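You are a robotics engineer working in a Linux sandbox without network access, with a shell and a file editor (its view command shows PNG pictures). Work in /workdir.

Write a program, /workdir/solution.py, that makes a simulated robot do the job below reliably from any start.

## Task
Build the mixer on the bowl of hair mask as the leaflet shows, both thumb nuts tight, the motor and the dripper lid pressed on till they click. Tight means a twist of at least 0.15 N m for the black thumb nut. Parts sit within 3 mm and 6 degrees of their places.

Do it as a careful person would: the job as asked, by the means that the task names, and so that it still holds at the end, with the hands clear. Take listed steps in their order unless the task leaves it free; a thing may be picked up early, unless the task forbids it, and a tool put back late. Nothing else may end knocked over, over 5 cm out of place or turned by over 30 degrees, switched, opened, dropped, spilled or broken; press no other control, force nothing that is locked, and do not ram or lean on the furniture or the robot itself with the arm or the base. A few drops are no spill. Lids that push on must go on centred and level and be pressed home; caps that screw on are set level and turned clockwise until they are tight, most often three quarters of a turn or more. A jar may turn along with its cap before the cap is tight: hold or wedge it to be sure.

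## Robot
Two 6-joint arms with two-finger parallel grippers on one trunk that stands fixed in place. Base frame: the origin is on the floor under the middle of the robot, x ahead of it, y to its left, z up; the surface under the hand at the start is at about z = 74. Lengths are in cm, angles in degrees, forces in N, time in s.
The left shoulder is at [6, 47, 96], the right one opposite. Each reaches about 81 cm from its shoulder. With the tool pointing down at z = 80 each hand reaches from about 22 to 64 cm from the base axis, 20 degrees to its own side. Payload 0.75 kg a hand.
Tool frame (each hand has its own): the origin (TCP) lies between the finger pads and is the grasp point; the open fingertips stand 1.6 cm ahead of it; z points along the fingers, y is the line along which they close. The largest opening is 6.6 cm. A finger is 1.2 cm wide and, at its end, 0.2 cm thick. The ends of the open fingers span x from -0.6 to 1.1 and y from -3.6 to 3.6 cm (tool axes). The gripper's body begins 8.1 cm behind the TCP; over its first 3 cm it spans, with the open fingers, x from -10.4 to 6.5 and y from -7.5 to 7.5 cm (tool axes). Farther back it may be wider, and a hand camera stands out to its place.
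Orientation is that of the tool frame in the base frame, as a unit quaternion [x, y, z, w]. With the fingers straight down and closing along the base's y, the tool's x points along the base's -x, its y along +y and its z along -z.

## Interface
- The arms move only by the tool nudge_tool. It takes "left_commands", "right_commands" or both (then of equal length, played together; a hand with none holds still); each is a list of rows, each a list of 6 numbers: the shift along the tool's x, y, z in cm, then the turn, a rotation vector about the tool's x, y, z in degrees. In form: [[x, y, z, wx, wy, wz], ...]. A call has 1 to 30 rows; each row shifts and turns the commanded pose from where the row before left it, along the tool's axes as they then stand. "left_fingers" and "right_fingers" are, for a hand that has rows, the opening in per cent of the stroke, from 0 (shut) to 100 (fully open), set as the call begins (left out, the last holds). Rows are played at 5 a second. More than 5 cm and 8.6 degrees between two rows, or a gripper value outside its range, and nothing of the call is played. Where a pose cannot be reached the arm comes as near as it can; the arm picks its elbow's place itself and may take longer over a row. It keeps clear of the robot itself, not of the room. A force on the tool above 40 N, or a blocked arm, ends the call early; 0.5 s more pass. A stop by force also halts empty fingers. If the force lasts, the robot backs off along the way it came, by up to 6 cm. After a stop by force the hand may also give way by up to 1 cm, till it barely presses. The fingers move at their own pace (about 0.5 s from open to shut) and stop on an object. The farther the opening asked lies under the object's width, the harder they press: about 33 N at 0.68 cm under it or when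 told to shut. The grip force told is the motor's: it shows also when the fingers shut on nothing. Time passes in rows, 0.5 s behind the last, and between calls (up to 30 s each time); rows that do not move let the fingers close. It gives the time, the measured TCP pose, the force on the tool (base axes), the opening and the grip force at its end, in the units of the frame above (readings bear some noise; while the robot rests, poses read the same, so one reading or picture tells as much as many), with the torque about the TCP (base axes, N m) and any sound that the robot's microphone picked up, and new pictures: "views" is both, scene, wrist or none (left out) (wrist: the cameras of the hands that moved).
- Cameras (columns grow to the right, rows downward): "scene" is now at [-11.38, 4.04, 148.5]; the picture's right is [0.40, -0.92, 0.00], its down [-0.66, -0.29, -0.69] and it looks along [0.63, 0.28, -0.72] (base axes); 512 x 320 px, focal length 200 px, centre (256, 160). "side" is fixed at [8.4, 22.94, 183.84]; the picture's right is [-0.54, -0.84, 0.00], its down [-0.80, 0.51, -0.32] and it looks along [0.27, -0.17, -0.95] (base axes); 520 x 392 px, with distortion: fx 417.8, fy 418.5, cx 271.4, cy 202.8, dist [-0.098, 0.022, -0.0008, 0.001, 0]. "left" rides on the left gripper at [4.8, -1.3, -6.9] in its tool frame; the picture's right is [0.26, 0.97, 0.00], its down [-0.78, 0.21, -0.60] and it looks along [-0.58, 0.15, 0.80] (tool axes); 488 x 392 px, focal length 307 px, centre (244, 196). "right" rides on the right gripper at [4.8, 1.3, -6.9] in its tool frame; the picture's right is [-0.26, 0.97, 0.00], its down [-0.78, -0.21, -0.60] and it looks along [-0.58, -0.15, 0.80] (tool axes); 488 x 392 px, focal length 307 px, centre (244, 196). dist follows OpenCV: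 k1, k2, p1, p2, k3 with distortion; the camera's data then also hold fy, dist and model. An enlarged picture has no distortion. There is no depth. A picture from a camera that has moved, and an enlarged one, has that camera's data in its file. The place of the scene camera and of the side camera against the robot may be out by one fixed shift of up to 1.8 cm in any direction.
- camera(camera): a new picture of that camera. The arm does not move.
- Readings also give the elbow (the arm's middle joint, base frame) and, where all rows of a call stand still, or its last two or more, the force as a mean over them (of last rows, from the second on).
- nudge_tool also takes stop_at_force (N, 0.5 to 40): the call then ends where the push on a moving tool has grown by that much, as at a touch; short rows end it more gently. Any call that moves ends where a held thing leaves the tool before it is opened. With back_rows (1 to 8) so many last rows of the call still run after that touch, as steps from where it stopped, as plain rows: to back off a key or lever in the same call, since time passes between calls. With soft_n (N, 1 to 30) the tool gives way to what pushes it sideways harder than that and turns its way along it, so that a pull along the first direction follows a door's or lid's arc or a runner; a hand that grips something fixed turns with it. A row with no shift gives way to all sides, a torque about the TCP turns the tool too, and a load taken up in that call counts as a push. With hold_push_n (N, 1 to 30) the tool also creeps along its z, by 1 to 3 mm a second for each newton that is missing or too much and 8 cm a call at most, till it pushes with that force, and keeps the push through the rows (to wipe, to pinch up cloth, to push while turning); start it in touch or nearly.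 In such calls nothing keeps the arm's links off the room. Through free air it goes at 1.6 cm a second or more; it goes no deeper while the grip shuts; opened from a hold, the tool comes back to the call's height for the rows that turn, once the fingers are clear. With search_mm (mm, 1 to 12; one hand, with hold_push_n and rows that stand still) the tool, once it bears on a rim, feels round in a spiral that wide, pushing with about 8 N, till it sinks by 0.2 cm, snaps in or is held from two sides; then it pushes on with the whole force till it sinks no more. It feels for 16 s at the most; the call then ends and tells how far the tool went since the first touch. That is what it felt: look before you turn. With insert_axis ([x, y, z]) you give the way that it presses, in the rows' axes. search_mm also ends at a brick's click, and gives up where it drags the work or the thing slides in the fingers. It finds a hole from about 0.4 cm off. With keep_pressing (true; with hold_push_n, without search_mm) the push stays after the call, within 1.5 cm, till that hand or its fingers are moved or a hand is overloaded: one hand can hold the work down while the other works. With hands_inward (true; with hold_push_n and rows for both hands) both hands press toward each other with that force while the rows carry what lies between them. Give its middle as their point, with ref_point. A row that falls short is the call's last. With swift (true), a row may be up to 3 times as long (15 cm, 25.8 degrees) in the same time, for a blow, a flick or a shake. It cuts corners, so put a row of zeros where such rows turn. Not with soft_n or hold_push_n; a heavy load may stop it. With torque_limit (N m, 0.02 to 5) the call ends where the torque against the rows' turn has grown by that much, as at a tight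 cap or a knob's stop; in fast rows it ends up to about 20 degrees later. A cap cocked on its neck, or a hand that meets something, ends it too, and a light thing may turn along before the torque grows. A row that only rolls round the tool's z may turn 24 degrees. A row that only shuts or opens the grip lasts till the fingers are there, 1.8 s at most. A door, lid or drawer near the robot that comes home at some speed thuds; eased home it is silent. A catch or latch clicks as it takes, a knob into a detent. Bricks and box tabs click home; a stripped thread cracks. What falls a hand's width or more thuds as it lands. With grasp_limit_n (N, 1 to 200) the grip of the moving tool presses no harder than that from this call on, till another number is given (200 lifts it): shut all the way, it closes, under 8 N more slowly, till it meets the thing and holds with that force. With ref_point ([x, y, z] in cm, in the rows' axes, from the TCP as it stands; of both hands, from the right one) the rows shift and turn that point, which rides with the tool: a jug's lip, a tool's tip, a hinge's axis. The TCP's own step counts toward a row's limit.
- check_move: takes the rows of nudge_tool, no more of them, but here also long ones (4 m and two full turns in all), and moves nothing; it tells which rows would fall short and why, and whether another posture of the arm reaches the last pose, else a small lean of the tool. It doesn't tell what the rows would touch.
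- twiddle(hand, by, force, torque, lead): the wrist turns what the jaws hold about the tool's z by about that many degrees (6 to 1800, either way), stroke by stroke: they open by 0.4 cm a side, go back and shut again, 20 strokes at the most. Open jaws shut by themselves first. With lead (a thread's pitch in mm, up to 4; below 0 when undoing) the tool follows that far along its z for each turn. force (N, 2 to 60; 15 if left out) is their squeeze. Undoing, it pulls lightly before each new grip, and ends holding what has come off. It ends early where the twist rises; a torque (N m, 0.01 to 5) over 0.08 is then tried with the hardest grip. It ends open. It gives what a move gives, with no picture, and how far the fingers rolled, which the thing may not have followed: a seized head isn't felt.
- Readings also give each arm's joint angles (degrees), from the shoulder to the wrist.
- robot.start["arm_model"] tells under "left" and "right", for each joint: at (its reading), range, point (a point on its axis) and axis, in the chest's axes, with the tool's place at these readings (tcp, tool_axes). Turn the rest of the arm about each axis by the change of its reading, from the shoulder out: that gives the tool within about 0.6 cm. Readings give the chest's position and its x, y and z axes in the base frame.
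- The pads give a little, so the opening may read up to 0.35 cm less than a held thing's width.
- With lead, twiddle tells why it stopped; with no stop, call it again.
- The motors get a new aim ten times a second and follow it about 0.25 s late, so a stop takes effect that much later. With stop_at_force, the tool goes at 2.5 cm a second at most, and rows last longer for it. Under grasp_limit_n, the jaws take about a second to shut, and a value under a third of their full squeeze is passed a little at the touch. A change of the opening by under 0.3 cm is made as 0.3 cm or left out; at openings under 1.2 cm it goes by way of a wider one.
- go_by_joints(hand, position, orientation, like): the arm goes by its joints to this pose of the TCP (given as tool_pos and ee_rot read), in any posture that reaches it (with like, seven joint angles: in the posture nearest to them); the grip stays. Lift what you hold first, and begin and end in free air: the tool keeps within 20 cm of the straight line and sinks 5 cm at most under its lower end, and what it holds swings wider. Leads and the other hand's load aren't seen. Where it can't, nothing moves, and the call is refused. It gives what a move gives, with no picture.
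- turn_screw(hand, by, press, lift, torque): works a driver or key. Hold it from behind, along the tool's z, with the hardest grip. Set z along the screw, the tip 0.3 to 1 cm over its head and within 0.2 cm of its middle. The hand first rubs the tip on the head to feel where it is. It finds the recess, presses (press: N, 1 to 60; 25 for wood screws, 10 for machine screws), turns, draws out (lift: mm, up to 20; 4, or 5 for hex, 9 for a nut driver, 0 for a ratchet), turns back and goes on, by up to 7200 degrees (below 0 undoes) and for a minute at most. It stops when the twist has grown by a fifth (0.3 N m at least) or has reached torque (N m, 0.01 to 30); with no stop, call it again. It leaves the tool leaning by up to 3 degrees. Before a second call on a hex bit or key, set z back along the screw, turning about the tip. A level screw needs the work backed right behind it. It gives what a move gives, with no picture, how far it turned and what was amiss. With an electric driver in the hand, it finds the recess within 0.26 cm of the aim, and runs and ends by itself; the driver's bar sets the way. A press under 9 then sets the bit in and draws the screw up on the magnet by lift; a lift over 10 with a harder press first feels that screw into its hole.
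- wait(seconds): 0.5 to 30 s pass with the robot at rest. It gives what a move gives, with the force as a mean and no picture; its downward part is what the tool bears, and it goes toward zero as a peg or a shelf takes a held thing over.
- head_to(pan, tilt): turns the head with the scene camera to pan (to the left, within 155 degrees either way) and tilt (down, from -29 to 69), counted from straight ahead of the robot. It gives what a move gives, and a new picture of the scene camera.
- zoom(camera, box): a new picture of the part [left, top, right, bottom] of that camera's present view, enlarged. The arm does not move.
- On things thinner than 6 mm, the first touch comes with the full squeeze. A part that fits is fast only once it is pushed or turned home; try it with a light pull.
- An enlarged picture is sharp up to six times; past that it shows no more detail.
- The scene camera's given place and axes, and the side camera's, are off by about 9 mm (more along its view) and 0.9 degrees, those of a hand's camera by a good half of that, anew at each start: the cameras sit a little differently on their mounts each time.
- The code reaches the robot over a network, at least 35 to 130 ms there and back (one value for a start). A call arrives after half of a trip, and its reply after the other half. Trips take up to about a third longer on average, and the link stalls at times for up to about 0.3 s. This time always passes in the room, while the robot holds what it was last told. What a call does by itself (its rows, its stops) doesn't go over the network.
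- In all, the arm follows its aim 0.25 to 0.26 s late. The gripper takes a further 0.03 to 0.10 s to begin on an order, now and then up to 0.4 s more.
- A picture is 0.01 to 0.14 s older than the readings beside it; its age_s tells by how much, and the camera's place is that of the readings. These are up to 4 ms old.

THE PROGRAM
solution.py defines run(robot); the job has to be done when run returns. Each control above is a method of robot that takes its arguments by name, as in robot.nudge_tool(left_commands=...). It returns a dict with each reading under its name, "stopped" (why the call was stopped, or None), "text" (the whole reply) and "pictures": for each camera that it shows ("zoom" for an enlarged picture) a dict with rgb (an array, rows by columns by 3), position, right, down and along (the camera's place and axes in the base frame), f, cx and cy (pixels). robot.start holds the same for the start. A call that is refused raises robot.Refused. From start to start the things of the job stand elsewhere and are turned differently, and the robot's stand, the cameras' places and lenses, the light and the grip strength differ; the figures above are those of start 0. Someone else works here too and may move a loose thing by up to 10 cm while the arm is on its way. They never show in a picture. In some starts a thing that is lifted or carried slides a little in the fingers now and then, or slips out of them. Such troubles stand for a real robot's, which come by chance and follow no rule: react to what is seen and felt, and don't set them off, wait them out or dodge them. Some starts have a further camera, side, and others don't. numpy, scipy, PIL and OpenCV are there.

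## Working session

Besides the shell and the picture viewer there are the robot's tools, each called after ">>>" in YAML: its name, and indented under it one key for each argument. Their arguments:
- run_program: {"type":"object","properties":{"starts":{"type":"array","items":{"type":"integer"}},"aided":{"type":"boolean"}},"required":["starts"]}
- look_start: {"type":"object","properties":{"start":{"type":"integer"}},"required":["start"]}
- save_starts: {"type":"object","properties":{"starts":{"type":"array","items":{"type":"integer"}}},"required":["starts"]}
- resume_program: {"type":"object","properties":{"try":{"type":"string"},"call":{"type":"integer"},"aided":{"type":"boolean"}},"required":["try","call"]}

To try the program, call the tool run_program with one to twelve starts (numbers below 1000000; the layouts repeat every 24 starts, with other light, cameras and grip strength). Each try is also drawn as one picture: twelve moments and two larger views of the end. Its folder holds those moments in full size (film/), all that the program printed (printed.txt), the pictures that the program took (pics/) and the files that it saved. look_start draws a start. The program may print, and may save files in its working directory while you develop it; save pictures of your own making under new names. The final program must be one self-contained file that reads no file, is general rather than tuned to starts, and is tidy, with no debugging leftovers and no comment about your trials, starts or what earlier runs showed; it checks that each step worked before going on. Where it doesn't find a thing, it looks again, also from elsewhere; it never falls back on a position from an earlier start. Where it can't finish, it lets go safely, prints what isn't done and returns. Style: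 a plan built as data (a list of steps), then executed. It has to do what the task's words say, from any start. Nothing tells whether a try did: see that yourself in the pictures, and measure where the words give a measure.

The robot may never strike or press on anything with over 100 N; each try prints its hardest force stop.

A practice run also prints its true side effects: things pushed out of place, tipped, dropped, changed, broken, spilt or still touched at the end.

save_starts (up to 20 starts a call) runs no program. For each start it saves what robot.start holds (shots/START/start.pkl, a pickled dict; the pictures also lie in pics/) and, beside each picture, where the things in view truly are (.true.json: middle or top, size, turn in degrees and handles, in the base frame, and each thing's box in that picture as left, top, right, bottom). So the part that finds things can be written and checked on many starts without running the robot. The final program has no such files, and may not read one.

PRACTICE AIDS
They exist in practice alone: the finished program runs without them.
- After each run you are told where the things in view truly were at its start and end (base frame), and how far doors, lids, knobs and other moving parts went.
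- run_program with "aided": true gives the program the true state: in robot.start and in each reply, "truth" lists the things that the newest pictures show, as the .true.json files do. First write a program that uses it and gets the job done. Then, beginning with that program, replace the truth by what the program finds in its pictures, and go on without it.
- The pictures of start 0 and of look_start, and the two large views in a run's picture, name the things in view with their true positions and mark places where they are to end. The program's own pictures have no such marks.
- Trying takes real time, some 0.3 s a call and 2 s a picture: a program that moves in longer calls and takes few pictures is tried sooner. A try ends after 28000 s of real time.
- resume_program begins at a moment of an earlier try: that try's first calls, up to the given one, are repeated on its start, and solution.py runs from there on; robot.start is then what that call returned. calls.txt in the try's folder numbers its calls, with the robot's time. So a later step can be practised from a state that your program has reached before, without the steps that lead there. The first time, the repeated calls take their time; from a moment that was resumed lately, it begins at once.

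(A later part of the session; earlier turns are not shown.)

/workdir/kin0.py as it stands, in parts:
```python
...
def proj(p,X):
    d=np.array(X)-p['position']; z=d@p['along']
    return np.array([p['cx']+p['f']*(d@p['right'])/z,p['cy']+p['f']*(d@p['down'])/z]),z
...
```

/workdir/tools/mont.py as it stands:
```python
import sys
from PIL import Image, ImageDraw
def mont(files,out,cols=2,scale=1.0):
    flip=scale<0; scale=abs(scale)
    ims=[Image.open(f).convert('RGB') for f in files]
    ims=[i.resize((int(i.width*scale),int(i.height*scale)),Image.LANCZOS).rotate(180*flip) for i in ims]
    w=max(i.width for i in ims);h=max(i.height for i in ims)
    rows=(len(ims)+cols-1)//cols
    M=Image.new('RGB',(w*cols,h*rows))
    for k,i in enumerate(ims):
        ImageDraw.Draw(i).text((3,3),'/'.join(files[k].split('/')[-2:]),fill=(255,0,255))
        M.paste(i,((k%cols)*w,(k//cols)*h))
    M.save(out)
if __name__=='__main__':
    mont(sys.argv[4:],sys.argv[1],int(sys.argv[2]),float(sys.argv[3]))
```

View /workdir/v/a.png

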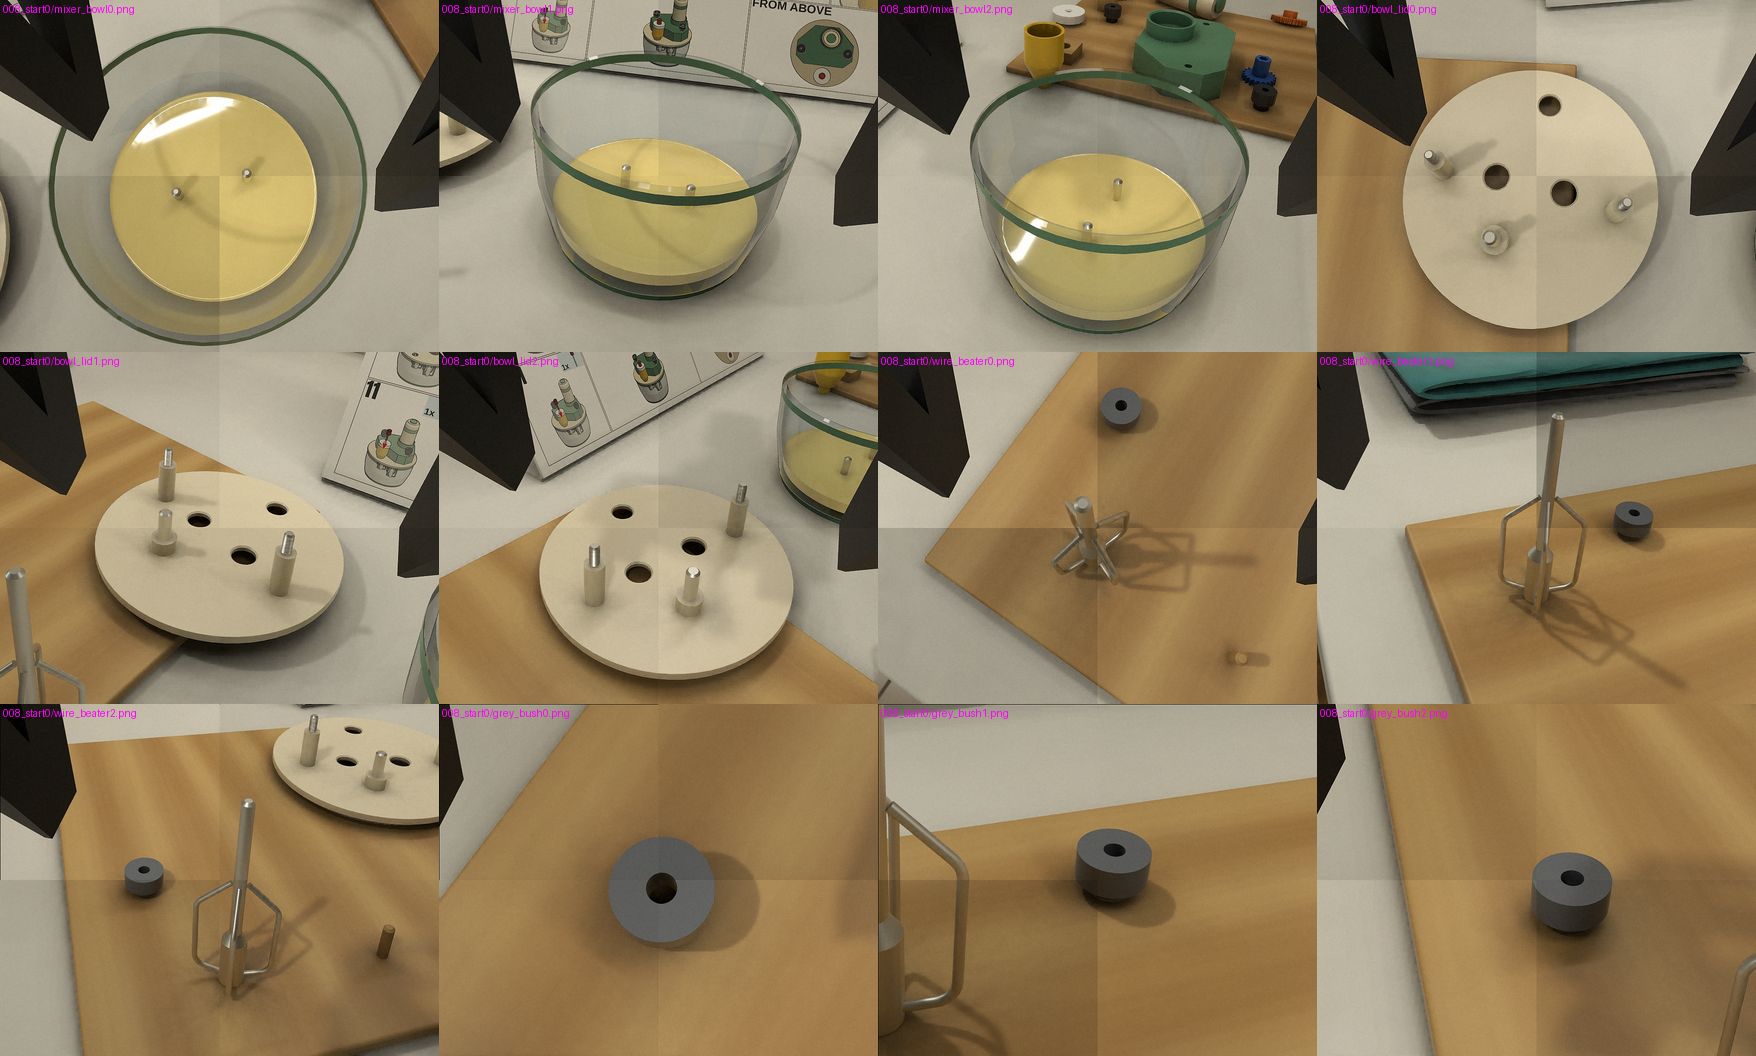

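View /workdir/v/b.png

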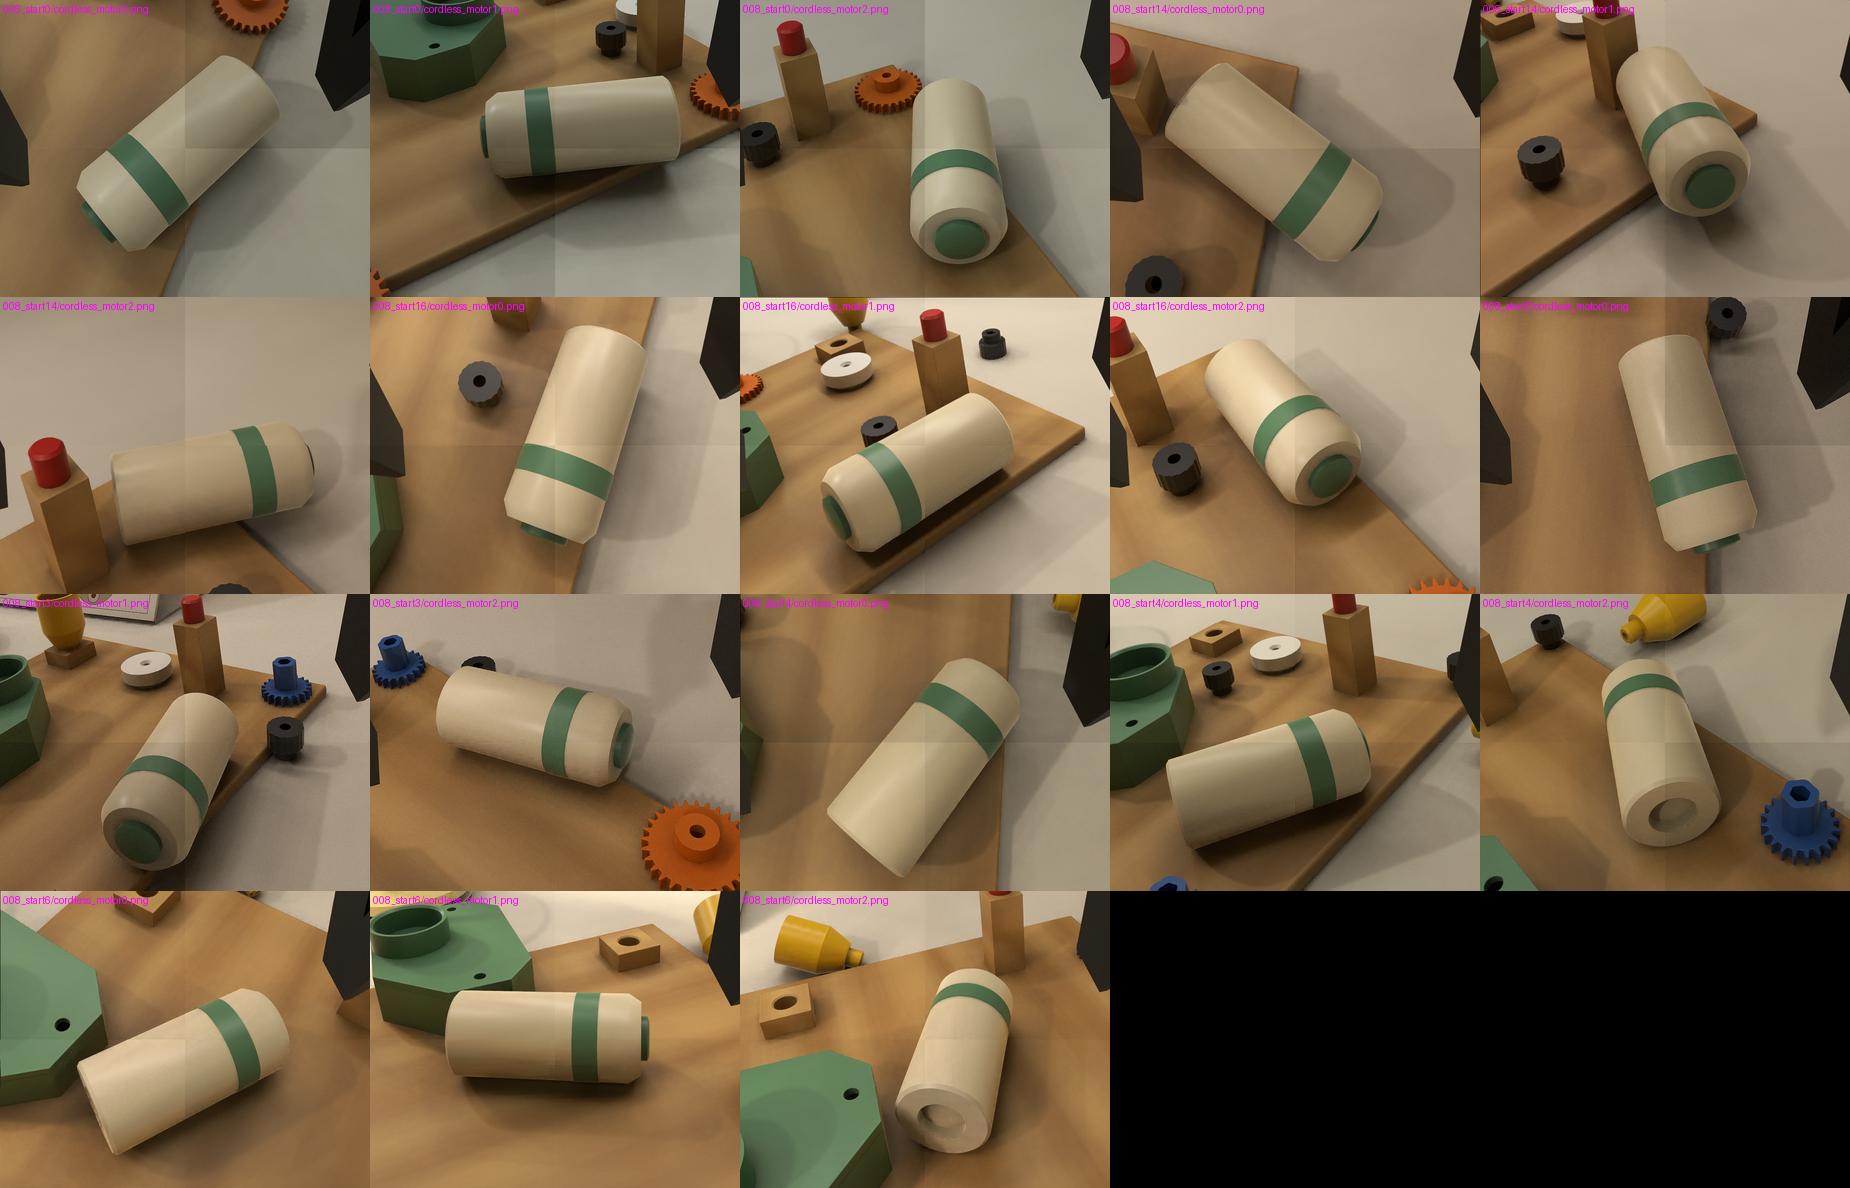

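```bash
cd /workdir; python3 tools/mont.py v/a.png 5 -0.38 runs/008_start0/{orange_gear,blue_gear,gear_cover,dripper_lid,red_pin,black_nut}[12].png runs/008_start4/{grey_bush,oil_dripper}[012].png runs/008_start14/black_nut[12].png runs/008_start6/{dripper_lid,wire_beater}[12].png runs/008_start3/wire_beater2.png
```

```text
(no output)
```

View /workdir/v/a.png

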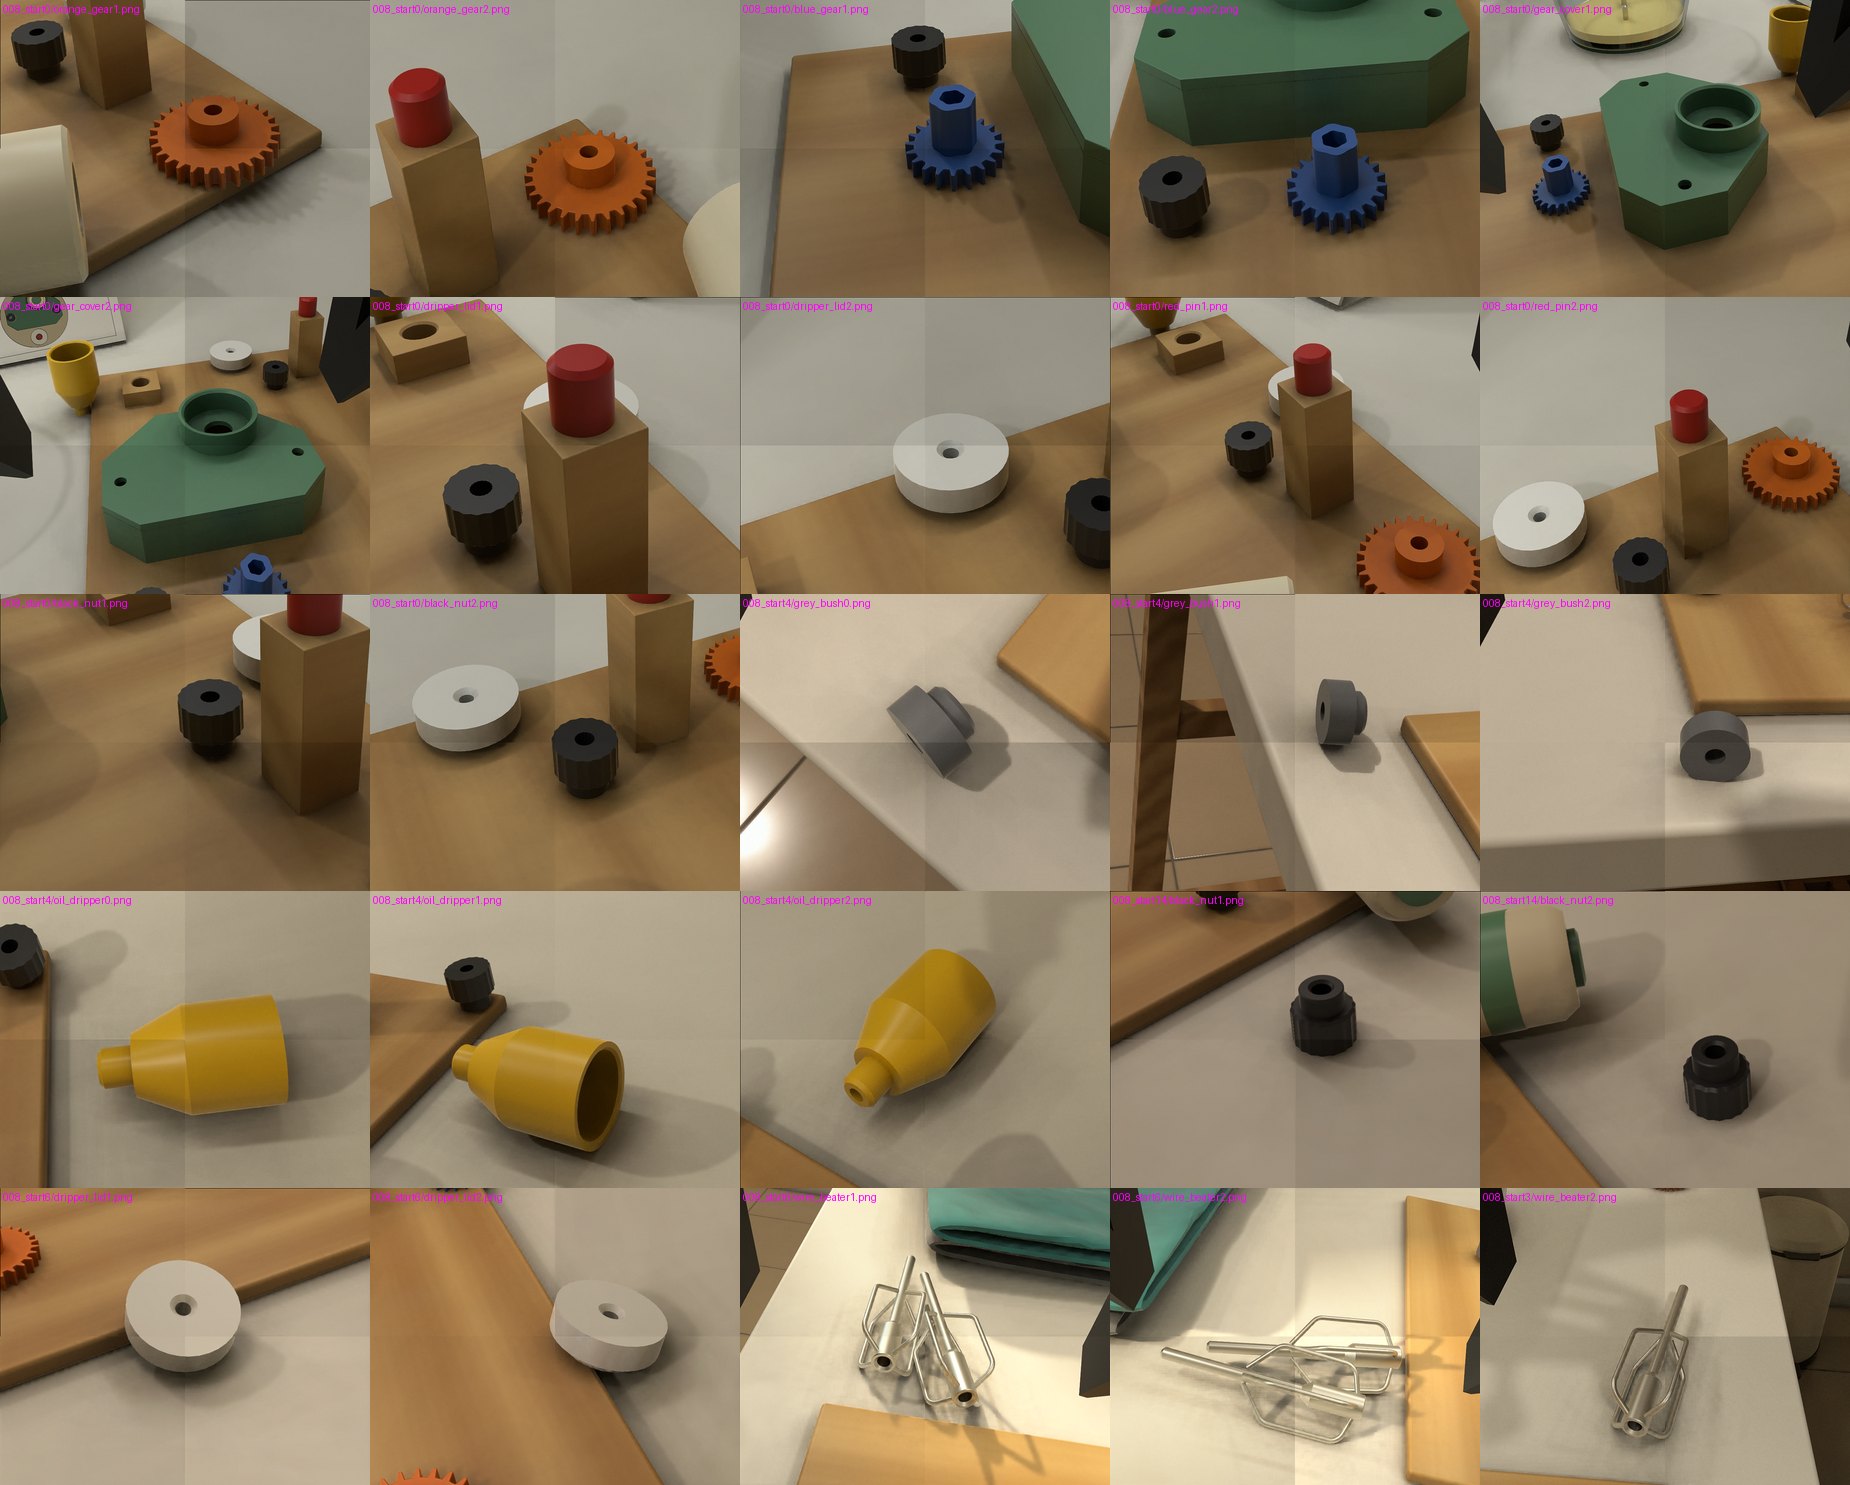

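```bash
mkdir -p /workdir/src; cd /workdir; cat > src/a_base.py <<'E'
import time
from dataclasses import dataclass, field

import cv2
import numpy as np
from scipy.spatial import ConvexHull
from scipy.spatial.transform import Rotation

cv2.setNumThreads(1)

# ---------------------------------------------------------------- frames (cm, degrees)

UP = np.array([0.0, 0.0, 1.0])
TABLE_Z = 74.0
BOARD_Z = 74.8


def turn(axis, degrees):
    """Rotation about x, y or z (0, 1, 2) as a 4 x 4 frame; an array of angles gives a stack."""
    angle = np.radians(degrees)
    frame = np.zeros(np.shape(angle) + (4, 4))
    i, j = (axis + 1) % 3, (axis + 2) % 3
    frame[..., axis, axis] = frame[..., 3, 3] = 1
    frame[..., i, i] = frame[..., j, j] = np.cos(angle)
    frame[..., j, i] = np.sin(angle)
    frame[..., i, j] = -np.sin(angle)
    return frame


def shift(x=0.0, y=0.0, z=0.0):
    frame = np.eye(4)
    frame[:3, 3] = x, y, z
    return frame


def make_frame(rotation, position):
    frame = np.eye(4)
    frame[:3, :3], frame[:3, 3] = rotation, position
    return frame


def inverse(frame):
    return np.linalg.inv(frame)


def carry(frame, points):
    return np.asarray(points, float) @ frame[:3, :3].T + frame[:3, 3]


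def unit(vectors):
    return vectors / np.maximum(np.linalg.norm(vectors, axis=-1, keepdims=True), 1e-12)


def length(vector):
    return float(np.linalg.norm(vector))


def cross(a, b):
    return a[..., [1, 2, 0]] * b[..., [2, 0, 1]] - a[..., [2, 0, 1]] * b[..., [1, 2, 0]]


def rotation_of(vector):
    return cv2.Rodrigues(np.radians(np.asarray(vector, float)))[0]


def vector_of(rotation):
    return Rotation.from_matrix(rotation).as_rotvec(degrees=True)


def turn_between(a, b):
    """The shortest rotation vector that takes direction a to direction b."""
    axis = cross(unit(a), unit(b))
    return unit(axis) * np.degrees(np.arctan2(length(axis), unit(a) @ unit(b)))


def nudged(frame, step, pivot=None):
    """The frame shifted by step[:3] and turned by step[3:] about a pivot, all in outer axes."""
    pivot = frame[:3, 3] if pivot is None else pivot
    rotation = rotation_of(step[3:])
    return make_frame(rotation @ frame[:3, :3], rotation @ (frame[:3, 3] - pivot) + pivot + step[:3])


def difference(frame, other, point=(0, 0, 0)):
    """Shift of a body point and turn that lead from other to frame."""
    return np.r_[carry(frame, point) - carry(other, point), vector_of(frame[:3, :3] @ other[:3, :3].T)]


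def tilt_of(frame):
    return float(np.degrees(np.arccos(np.clip(frame[2, 2], -1, 1))))


def yaw_of(frame):
    return float(np.degrees(np.arctan2(frame[1, 0] - frame[0, 1], frame[0, 0] + frame[1, 1])))


def wrap(degrees, period=360.0):
    return (degrees + period / 2) % period - period / 2


def levelled(frame):
    return shift(*frame[:3, 3]) @ turn(2, yaw_of(frame))


def ring(radius, count, phase=0.0):
    angles = np.radians(phase + np.arange(count) * 360 / count)
    return radius * np.c_[np.cos(angles), np.sin(angles)]


E
cat > src/b_solids.py <<'E'
# ---------------------------------------------------------------- solids


def strokes(starts, ends, spacing):
    """Points and directions along straight edges."""
    span = np.linalg.norm(ends - starts, axis=1)
    counts = np.maximum(np.round(span / spacing).astype(int), 1)
    index = np.repeat(np.arange(len(starts)), counts)
    share = (np.arange(len(index)) - np.repeat(np.cumsum(counts) - counts, counts) + 0.5) / counts[index]
    return starts[index] + share[:, None] * (ends - starts)[index], unit(ends - starts)[index], index


class Lathe:
    """A turned solid. The profile runs anticlockwise through (radius, height, weight of that edge)."""

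    def __init__(self, profile, colour, frame=None, outline=1.0):
        profile = np.array(profile, float)
        self.corners, self.weights = profile[:, :2], profile[:, 2]
        self.steps = np.roll(self.corners, -1, 0) - self.corners
        self.walls = (self.corners[:, 0] + np.roll(self.corners[:, 0], -1)) > 1e-6
        self.colour, self.outline = colour, outline
        self.frame = np.eye(4) if frame is None else frame
        self.back = inverse(self.frame)
        self.hull = carry(self.frame, [(*xy, z) for r, z in self.corners for xy in ring(r, 16)])

    def edges(self, eye, spacing):
        eye = carry(self.back, eye)
        found = []
        for (radius, z), weight in zip(self.corners, self.weights):
            if weight > 0:
                xy = ring(1.0, max(int(2 * np.pi * radius / spacing), 12), 7.0)
                flat = np.zeros(len(xy))
                found.append((np.c_[radius * xy, flat + z], np.c_[-xy[:, 1], xy[:, 0], flat], flat + weight))
        sides = (self.steps[:, 1] > 0.5 * spacing) & self.walls & (self.outline > 0)
        start, step = self.corners[sides], self.steps[sides]
        cosine = (start[:, 0] + step[:, 0] / step[:, 1] * (eye[2] - start[:, 1])) / max(length(eye[:2]), 1e-6)
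        seen = np.abs(cosine) < 0.97
        if seen.any():
            start, end = np.tile(start[seen], (2, 1)), np.tile((start + step)[seen], (2, 1))
            angle = np.arctan2(eye[1], eye[0]) + np.r_[np.arccos(cosine[seen]), -np.arccos(cosine[seen])]
            way = np.c_[np.cos(angle), np.sin(angle)]
            points, along, _ = strokes(np.c_[way * start[:, :1], start[:, 1]], np.c_[way * end[:, :1], end[:, 1]], spacing)
            found.append((points, along, np.full(len(points), self.outline)))
        return [(carry(self.frame, p), d @ self.frame[:3, :3].T, w) for p, d, w in found]

    def hit(self, eye, rays):
        """How far along each ray the solid begins."""
        eye, rays = carry(self.back, eye), rays @ self.frame[:3, :3]
        (r, z), (dr, dz) = self.corners[self.walls].T, self.steps[self.walls].T
        flat = np.abs(dz) < 1e-6
        rise = np.where(np.abs(rays[:, 2:]) < 1e-9, 1e-9, rays[:, 2:])
        a0, b0, c0 = (rays[:, :2] ** 2).sum(1)[:, None], (rays[:, :2] @ eye[:2])[:, None], eye[:2] @ eye[:2]
        t = (z[flat] - eye[2]) / rise
        share = (np.sqrt(np.maximum(a0 * t * t + 2 * b0 * t + c0, 0)) - r[flat]) / dr[flat]
        nearest = np.where((share >= 0) & (share <= 1) & (t > 0), t, np.inf).min(1, initial=np.inf)
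        r, z, slope, dz = r[~flat], z[~flat], dr[~flat] / dz[~flat], dz[~flat]
        m, k = r + slope * (eye[2] - z), slope * rise
        a, b, c = a0 - k * k + 1e-12, b0 - m * k, c0 - m * m
        square = b * b - a * c
        root = np.sqrt(np.maximum(square, 0))
        for t in ((-b - root) / a, (-b + root) / a):
            share = (eye[2] + t * rise - z) / dz
            good = (square > 0) & (share >= 0) & (share <= 1) & (t > 0)
            nearest = np.minimum(nearest, np.where(good, t, np.inf).min(1, initial=np.inf))
        return nearest

    def distance(self, points):
        points = carry(self.back, points)
        r = np.hypot(points[:, :1], points[:, 1:2]) - self.corners[self.walls, 0]
        z = points[:, 2:] - self.corners[self.walls, 1]
        dr, dz = self.steps[self.walls].T
        share = np.clip((r * dr + z * dz) / (dr * dr + dz * dz), 0, 1)
        gap = np.sqrt(((r - share * dr) ** 2 + (z - share * dz) ** 2).min(1))
        crossings = ((z >= 0) != (z >= dz)) & (r < z * dr / np.where(dz == 0, 1, dz))
        return np.where(crossings.sum(1) % 2 == 1, -gap, gap)


class Block:
    """A convex solid round the given corners."""

    def __init__(self, corners, colour, weight=1.0):
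        self.hull, self.colour = np.array(corners, float), colour
        hull = ConvexHull(self.hull)
        self.planes = hull.equations[np.unique(hull.equations.round(4), axis=0, return_index=True)[1]]
        ends = [(np.delete(face, k), i, j) for i, face in enumerate(hull.simplices)
                for k, j in enumerate(hull.neighbors[i]) if i < j and hull.equations[i, :3] @ hull.equations[j, :3] < 0.999]
        self.ends = self.hull[np.array([e[0] for e in ends])]
        self.faces = hull.equations[np.array([e[1:] for e in ends])]
        self.weight = weight

    def edges(self, eye, spacing):
        facing = (self.faces @ np.r_[eye, 1] > 0).sum(1)
        if self.weight == 0 or not facing.any():
            return []
        points, along, index = strokes(self.ends[facing > 0, 0], self.ends[facing > 0, 1], spacing)
        sharp = 1 - (self.faces[:, 0, :3] * self.faces[:, 1, :3]).sum(1)
        return [(points, along, self.weight * np.where(facing == 1, 1, np.minimum(sharp, 1))[facing > 0][index])]

    def hit(self, eye, rays):
        height, closing = self.planes @ np.r_[eye, 1], rays @ self.planes[:, :3].T
        t = -height / np.where(np.abs(closing) < 1e-9, 1e-9, closing)
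        enter, leave = np.where(closing < 0, t, 0).max(1), np.where(closing >= 0, t, np.inf).min(1)
        return np.where(enter < leave, enter, np.inf)

    def distance(self, points):
        return (points @ self.planes[:, :3].T + self.planes[:, 3]).max(1)


class Trace:
    """Edges without a body: a closed line of corners at some height, or a circle."""

    colour = None

    def __init__(self, outline, z, weight=1.0, keep=None):
        self.hull = np.c_[outline, np.full(len(outline), z)]
        self.keep = np.arange(len(outline)) if keep is None else np.array(keep)
        self.weight = weight

    def edges(self, eye, spacing):
        starts, ends = self.hull[self.keep], np.roll(self.hull, -1, 0)[self.keep]
        points, along, _ = strokes(starts, ends, spacing)
        stride = max(int(len(points) * spacing / np.linalg.norm(ends - starts, axis=1).sum()), 1)
        stride -= 1 - stride % 2
        return [(points[::stride], along[::stride], np.full(len(points[::stride]), self.weight))]


def circle(x, y, z, radius, weight=1.0):
    return Trace(ring(radius, 72) + (x, y), z, weight)


def prism(outline, low, high, colour, weight=1.0):
    return Block([(*xy, z) for xy in outline for z in (low, high)], colour, weight)


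def box(x, y, z, colour=None, weight=1.0):
    return Block([(a, b, c) for a in x for b in y for c in z], colour, weight)


def rod(start, end, radius, colour, outline=1.0):
    way = np.subtract(end, start)
    frame = make_frame(rotation_of(turn_between(UP, way)), start)
    return Lathe([(0, 0, 0), (radius, 0, 0), (radius, length(way), 0), (0, length(way), 0)], colour, frame, outline)


class Shape:
    """Solids and traces that make up one rigid thing. Glass solids hide nothing."""

    def __init__(self, *pieces):
        self.pieces = pieces
        self.solids = [p for p in pieces if not isinstance(p, Trace)]
        self.opaque = [p for p in self.solids if p.colour != "glass"]
        self.hull = np.vstack([p.hull for p in pieces])
        self.centre = (self.hull.min(0) + self.hull.max(0)) / 2
        self.radius = float(np.linalg.norm(self.hull - self.centre, axis=1).max())

    def edges(self, eye, spacing):
        found = [e for piece in self.pieces for e in piece.edges(eye, spacing)]
        return [np.concatenate(column) for column in zip(*found)]

    def hit(self, eye, rays):
        return np.array([solid.hit(eye, rays) for solid in self.opaque]).reshape(-1, len(rays))

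    def distance(self, points):
        return np.min([solid.distance(points) for solid in self.solids], axis=0)


def depth_along(bodies, eye, rays):
    """How far each ray runs before it meets one of the (shape, frame) bodies."""
    depth = np.full(len(rays), np.inf)
    for shape, frame in bodies:
        centre = carry(frame, shape.centre) - eye
        near = centre @ centre - np.maximum(rays @ centre, 0) ** 2 < shape.radius ** 2
        if near.any():
            found = shape.hit(carry(inverse(frame), eye), rays[near] @ frame[:3, :3]).min(0, initial=np.inf)
            depth[near] = np.minimum(depth[near], found)
    return depth


def clearance(bodies, points, limit=2.0):
    """Each point's distance from the nearest of the bodies, up to a limit."""
    gap = np.full(len(points), limit)
    for shape, frame in bodies:
        near = ((points - carry(frame, shape.centre)) ** 2).sum(1) < (shape.radius + limit) ** 2
        if near.any():
            gap[near] = np.minimum(gap[near], shape.distance(carry(inverse(frame), points[near])))
    return gap


E
cat > src/d_view.py <<'E'
# ---------------------------------------------------------------- pictures and edge fitting


class View:
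    """One picture, the frame of its camera and the bodies that may stand in its way."""

    def __init__(self, picture, frame, screens=()):
        self.rgb = np.asarray(picture["rgb"])
        self.f, self.centre = float(picture["f"]), np.array([picture["cx"], picture["cy"]], float) - 0.5
        self.size = np.array(self.rgb.shape[1::-1])
        self.frame, self.screens = frame, list(screens)
        self.tensors = {}

    @property
    def eye(self):
        return self.frame[:3, 3]

    def project(self, points):
        local = (np.asarray(points, float) - self.eye) @ self.frame[:3, :3]
        return local[..., :2] / np.maximum(local[..., 2:], 0.1) * self.f + self.centre

    def rays(self, pixels):
        flat = (np.atleast_2d(pixels) - self.centre) / self.f
        return unit(np.c_[flat, np.ones(len(flat))]) @ self.frame[:3, :3].T

    def on_level(self, pixel, z):
        ray = self.rays(pixel)[0]
        return self.eye + ray * (z - self.eye[2]) / min(ray[2], -0.05)

    def holds(self, pixels, margin=3):
        return ((pixels > margin) & (pixels < self.size - 1 - margin)).all(-1)

    def scale(self, point):
        """Pixels to the centimetre at a point."""
        return self.f / max((point - self.eye) @ self.frame[:3, 2], 1.0)

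    def tensor(self, blur):
        """Products of the colour gradients, in units of the picture's grain."""
        if blur not in self.tensors:
            image = cv2.GaussianBlur(np.sqrt(self.rgb.astype(np.float32) + 8), (0, 0), blur)
            grey = image.mean(2, keepdims=True)
            image = 1.6 * image - 0.6 * grey
            gx, gy = cv2.Sobel(image, cv2.CV_32F, 1, 0), cv2.Sobel(image, cv2.CV_32F, 0, 1)
            tensor = np.dstack([cv2.transform(p, np.ones((1, 3))) for p in (gx * gx, gx * gy, gy * gy)])
            grain = max(float(np.percentile((tensor[::3, ::3, 0] + tensor[::3, ::3, 2]), 40)), 0.02 / blur ** 2)
            self.tensors[blur] = tensor / grain
        return self.tensors[blur]

    def outline(self, shape, frame, count=400):
        """The shape's edges that the camera sees: points, pixels, normals in the picture, weights."""
        spacing = max(shape.radius * 16 / count, 2.0 / self.scale(carry(frame, shape.centre)))
        points, along, weights = shape.edges(carry(inverse(frame), self.eye), spacing)
        points, along = carry(frame, points), along @ frame[:3, :3].T
        pixels = self.project(points)
        keep = self.holds(pixels)
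        points, along, weights, pixels = points[keep], along[keep], weights[keep], pixels[keep]
        if len(points):
            tangent = self.project(points + 0.01 * along) - pixels
            weights = weights * np.minimum(np.linalg.norm(tangent, axis=1) / (0.007 * self.scale(points.mean(0))), 1)
            normals = unit(tangent)[:, ::-1] * (1, -1)
            far = np.linalg.norm(points - self.eye, axis=1)
            aside = [self.rays(pixels + side * 0.012 * self.f / far[:, None] * normals) for side in (1, -1)]
            own = depth_along([(shape, frame)], self.eye, np.vstack(aside)).reshape(2, -1).max(0)
            keep = (own > far - 0.06) & (depth_along(self.screens, self.eye, self.rays(pixels)) > far - 0.1)
            return points[keep], pixels[keep], normals[keep], weights[keep]
        return points, pixels, pixels, weights

    def ridges(self, pixels, normals, reach, blur):
        """Edge strength (0 to 1) and place of the edges met along each normal."""
        offsets = np.arange(-np.ceil(reach / blur) - 1, np.ceil(reach / blur) + 2) * blur
        spots = (pixels[:, None] + offsets[:, None] * normals[:, None]).astype(np.float32)
        xx, xy, yy = np.moveaxis(cv2.remap(self.tensor(blur), spots, None, cv2.INTER_LINEAR), 2, 0)
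        nx, ny = normals[:, :1], normals[:, 1:]
        across = np.maximum(xx * nx * nx + 2 * xy * nx * ny + yy * ny * ny, 0)
        slope = np.sqrt(across)
        before, here, after = slope[:, :-2], slope[:, 1:-1], slope[:, 2:]
        strength = (across / (across + 30) * (across / (xx + yy + 1e-6)) ** 6)[:, 1:-1]
        fine = np.clip(0.5 * (before - after) / np.minimum(before - 2 * here + after, -1e-6), -0.5, 0.5)
        return np.where((here > before) & (here >= after), strength, 0), offsets[1:-1] + fine * blur

    def slopes(self, points, pixels, normals, pivot):
        """Pixels that each edge point moves along its normal for a shift (cm) and turn (degrees)."""
        depth = (points - self.eye) @ self.frame[:3, 2]
        local = np.c_[normals, -(normals * (pixels - self.centre)).sum(1) / self.f] * (self.f / depth)[:, None]
        push = local @ self.frame[:3, :3].T
        return np.c_[push, np.radians(cross(points - pivot, push))]


@dataclass
class Fit:
    frame: np.ndarray
    score: float = 0.0
    seen: float = 0.0
    spread: np.ndarray = field(default_factory=lambda: np.eye(6) * 100)


def firmness(position, angle, axes=np.eye(3)):
    """Information matrix of a guess that is good to so many cm and degrees along the given axes."""
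    both = np.kron(np.eye(2), axes)
    return both @ np.diag(1 / np.r_[np.broadcast_to(position, 3), np.broadcast_to(angle, 3)] ** 2) @ both.T


def fit_edges(views, shape, frame, firm, reaches=(8, 4, 2), guess=None, pivot=None, count=400):
    """Moves the shape until its edges lie on the pictures' edges, held to the guess by firm."""
    guess = frame if guess is None else guess
    local = shape.centre if pivot is None else pivot
    for reach in reaches:
        centre, rows = carry(frame, local), []
        for view in views:
            points, pixels, normals, weights = view.outline(shape, frame, count)
            if len(points):
                rows.append((view.slopes(points, pixels, normals, centre), weights,
                             *view.ridges(pixels, normals, reach, 2.0 if reach > 9 else 1.0)))
        if not rows:
            return Fit(frame)
        slopes, weights, strength, place = (np.concatenate(column) for column in zip(*rows))
        step, away = np.zeros(6), difference(frame, guess, local)
        share = weights * min(1.0, 80 / weights.sum())
        for width in np.geomspace(0.6 * reach, max(0.25 * reach, 0.6), 5):
            pull = strength * np.exp(-0.5 * ((place - (slopes @ step)[:, None]) / width) ** 2)
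            total = pull.sum(1)
            trust = share * total / (total + 0.15) / max(0.5 * width, 0.5) ** 2
            information = slopes.T @ (slopes * trust[:, None]) + firm
            aim = (pull * place).sum(1) / (total + 1e-9)
            step = np.linalg.solve(information, slopes.T @ (trust * aim) - firm @ away)
        frame = nudged(frame, step, centre)
    match = (strength * np.exp(-0.5 * ((place - (slopes @ step)[:, None]) / 0.9) ** 2)).max(1)
    return Fit(frame, float(match @ weights / weights.sum()), float(weights.sum()), np.linalg.inv(information))


E
cat > tools/build.py <<'E'
import glob,sys
def source(upto='z'):
    return ''.join(open(f).read() for f in sorted(glob.glob('/workdir/src/*.py')) if f.split('/')[-1][0]<=upto).rstrip()+'\n'
if __name__=='__main__':
    open('/workdir/core.py','w').write(source())
E
python3 tools/build.py
cat > tools/meas.py <<'E'
import sys,pickle; sys.path.insert(0,'/workdir')
from core import *
from PIL import Image
np.set_printoptions(precision=3,suppress=True,linewidth=180)
def load(name):
    d=pickle.load(open('/workdir/runs/'+name+'.pkl','rb'))
    U,_,Vt=np.linalg.svd(np.array([d['right'],d['down'],d['along']]).T)
    v=View(d,make_frame(U@Vt,d['position'])); v.d=d; return v
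def truth(v,name,near=None):
    near=v.d.get('target',np.zeros(3)) if near is None else near
    return min([t for t in v.d['truth'] if t['name']==name],key=lambda t:length(np.array(t['centre'])-near))
def draw(v,bodies,crop=True,size=620,count=700,flip=True):
    out=[v.outline(s,T,count) for s,T in bodies]; px=np.vstack([o[1] for o in out])
    lo,hi=(np.maximum(px.min(0)-25,0).astype(int),np.minimum(px.max(0)+25,v.size).astype(int)) if crop and len(px) else (np.zeros(2,int),v.size)
    k=size/max(hi-lo); im=cv2.resize(v.rgb[lo[1]:hi[1],lo[0]:hi[0]],None,fx=k,fy=k,interpolation=cv2.INTER_CUBIC)
    im=(255*(im/255.)**0.75).astype(np.uint8)
    for p in px:
        x,y=(p-lo+0.5)*k-0.5; cv2.circle(im,(int(x*8),int(y*8)),8,(255,0,255),-1,cv2.LINE_AA,3)
    return np.ascontiguousarray(im[::-1,::-1]) if flip else im
def sheet(ims,out,cols=3):
    w=max(i.shape[1] for i in ims);h=max(i.shape[0] for i in ims); M=np.zeros((h*((len(ims)+cols-1)//cols),w*cols,3),np.uint8)
    for k,i in enumerate(ims): M[k//cols*h:k//cols*h+i.shape[0],k%cols*w:k%cols*w+i.shape[1]]=i
    Image.fromarray(M).save(out)
def edge_maps(v,blur):
    t=v.tensor(blur); out=[]
    for a in np.radians(np.arange(12)*15):
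        c,s=np.cos(a),np.sin(a); ac=np.maximum(t[...,0]*c*c+2*t[...,1]*c*s+t[...,2]*s*s,0)
        m=(ac/(ac+60)*(ac/(t[...,0]+t[...,2]+1e-6))**6).astype(np.float32); out.append(cv2.GaussianBlur(m,(0,0),2.0)[::2,::2])
    return out
def slide(v,shape,Ts,rad=200,firm=None,top=6):
    if not hasattr(v,'maps'): v.maps=[np.pad(m,400) for m in edge_maps(v,1.5)]
    res=[]; r=rad//2
    for T in Ts:
        P,px,n,w=v.outline(shape,T,150)
        if len(P)<10: continue
        b=np.round(np.degrees(np.arctan2(n[:,1],n[:,0]))/15).astype(int)%12; S=np.zeros((2*r+1,2*r+1),np.float32)
        for (x,y),bi,wi in zip(np.round(px/2).astype(int)+400,b,w): S+=np.float32(wi)*v.maps[bi][y-r:y+r+1,x-r:x+r+1]
        y,x=np.unravel_index(S.argmax(),S.shape); c=carry(T,shape.centre); u=v.project(c)+2*np.array([x-r,y-r])
        Rv=turn_between(c-v.eye,v.rays(u)[0]); res.append((S.max()/w.sum(),nudged(T,np.r_[0,0,0,Rv],v.eye)))
    res.sort(key=lambda a:-a[0])
    fits=[fit_edges([v],shape,T,firmness(1,4) if firm is None else firm,(14,8,5,3,2)) for _,T in res[:top]]
    return max(fits,key=lambda f:f.score)
def tune(make,par,obs,fixed=(),rounds=(6,4,3,2,2),firm=None):
    """obs: list of [view,T]; optimises shape parameters and poses"""
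    keys=[k for k in par if k not in fixed]; par=dict(par); p0=dict(par)
    for reach in rounds:
        sh=make(**par); n=len(keys); H=np.zeros((n+6*len(obs),)*2); g=np.zeros(len(H)); 
        alt=[make(**{**par,k:par[k]+0.004}) for k in keys]
        from scipy.spatial import cKDTree
        for i,(v,T) in enumerate(obs):
            P,px,nr,w=v.outline(sh,T,900); c=carry(T,sh.centre); Jp=v.slopes(P,px,nr,c)
            eye=carry(inverse(T),v.eye); L=carry(inverse(T),P); Js=[]
            sp=max(sh.radius*16/900,2.0/v.scale(c))
            for a in alt:
                Q,D,_=a.edges(eye,sp); _,j=cKDTree(Q).query(L); d=Q[j]-L; d-=D[j]*(d*D[j]).sum(1)[:,None]
                d[np.linalg.norm(d,axis=1)>0.012]=0
                Js.append((Jp[:,:3]*(d@T[:3,:3].T)).sum(1)/0.004)
            st,pl=v.ridges(px,nr,reach,1.0); pull=st*np.exp(-0.5*(pl/(0.5*reach))**2); tot=pull.sum(1); aim=(pull*pl).sum(1)/(tot+1e-9); tr=w*tot/(tot+0.15)
            J=np.zeros((len(P),len(H))); J[:,:n]=np.array(Js).T; J[:,n+6*i:n+6*i+6]=Jp
            H+=J.T@(J*tr[:,None]); g+=J.T@(tr*aim); H[n+6*i:n+6*i+6,n+6*i:n+6*i+6]+=firmness(0.3,1)
        H[:n,:n]+=np.eye(n)/0.05**2
        d=np.linalg.solve(H,g)
        for k,x in zip(keys,d): par[k]+=x
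        for i,o in enumerate(obs): o[1]=nudged(o[1],d[n+6*i:n+6*i+6],carry(o[1],sh.centre))
    sd=np.sqrt(np.diag(np.linalg.inv(H)))
    print(' '.join('%s=%.3f(%d)'%(k,par[k],1000*s) for k,s in zip(keys,sd)))
    return par
E
cat > /tmp/m.py <<'E'
import sys; sys.path.insert(0,'/workdir/tools')
from meas import *
v=load('008_start0/bowl_lid2'); Image.fromarray(v.rgb[::-1,::-1]).save('/tmp/1.png')
v=load('008_start0/bowl_lid0'); Image.fromarray(v.rgb[::-1,::-1]).save('/tmp/0.png')
# rough: rectify top view of the lid at z=75.9
t=truth(v,'bowl lid'); print(t)
sh=Shape(Lathe([(0,0.6,0),(8,0.6,0.5),(8,1.0,1),(0,1.0,0)],'cream'))
for nm in ('0','1','2'):
    v=load('008_start0/bowl_lid'+nm)
    T=shift(t['centre'][0],t['centre'][1],74.8)@turn(2,t['yaw'])
    f=slide(v,sh,[nudged(T,np.r_[d*unit(T[:3,3]-v.eye),0,0,0]) for d in (-2,-1,0,1,2)]); print(f.score,f.frame[:3,3],tilt_of(f.frame))
    if nm=='0':
        g=np.stack(np.meshgrid(np.arange(-8.5,8.5,0.02),np.arange(8.5,-8.5,-0.02)),-1); P=np.dstack([g,np.full(g.shape[:2],1.0)])
        im=cv2.remap(v.rgb,v.project(carry(f.frame,P)).astype(np.float32),None,cv2.INTER_LINEAR)
        for k in range(-8,9):
            c=int((k+8.5)*50); im[c,::4]=(255,0,255) if k==0 else (0,0,255); im[::4,c]=(255,0,255) if k==0 else (0,0,255)
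sheet([im,load('008_start0/bowl_lid2').rgb[::-1,::-1]],'/workdir/v/a.png',2)
E
python3 /tmp/m.py
```

```text
{'name': 'bowl lid', 'centre': [50.5, 39.7, 77.5], 'size': [16.0, 16.0, 5.4], 'yaw': 78.0, 'tilt': 0, 'foot_top_z': [74.8, 80.2]}
0.9500091758210218 [50.239 40.241 74.714] 2.078509285687731
0.7178997604212672 [51.325 40.046 75.193] 1.3827968619610123
0.6776380660995355 [49.725 39.29  74.118] 2.855994438851804
```

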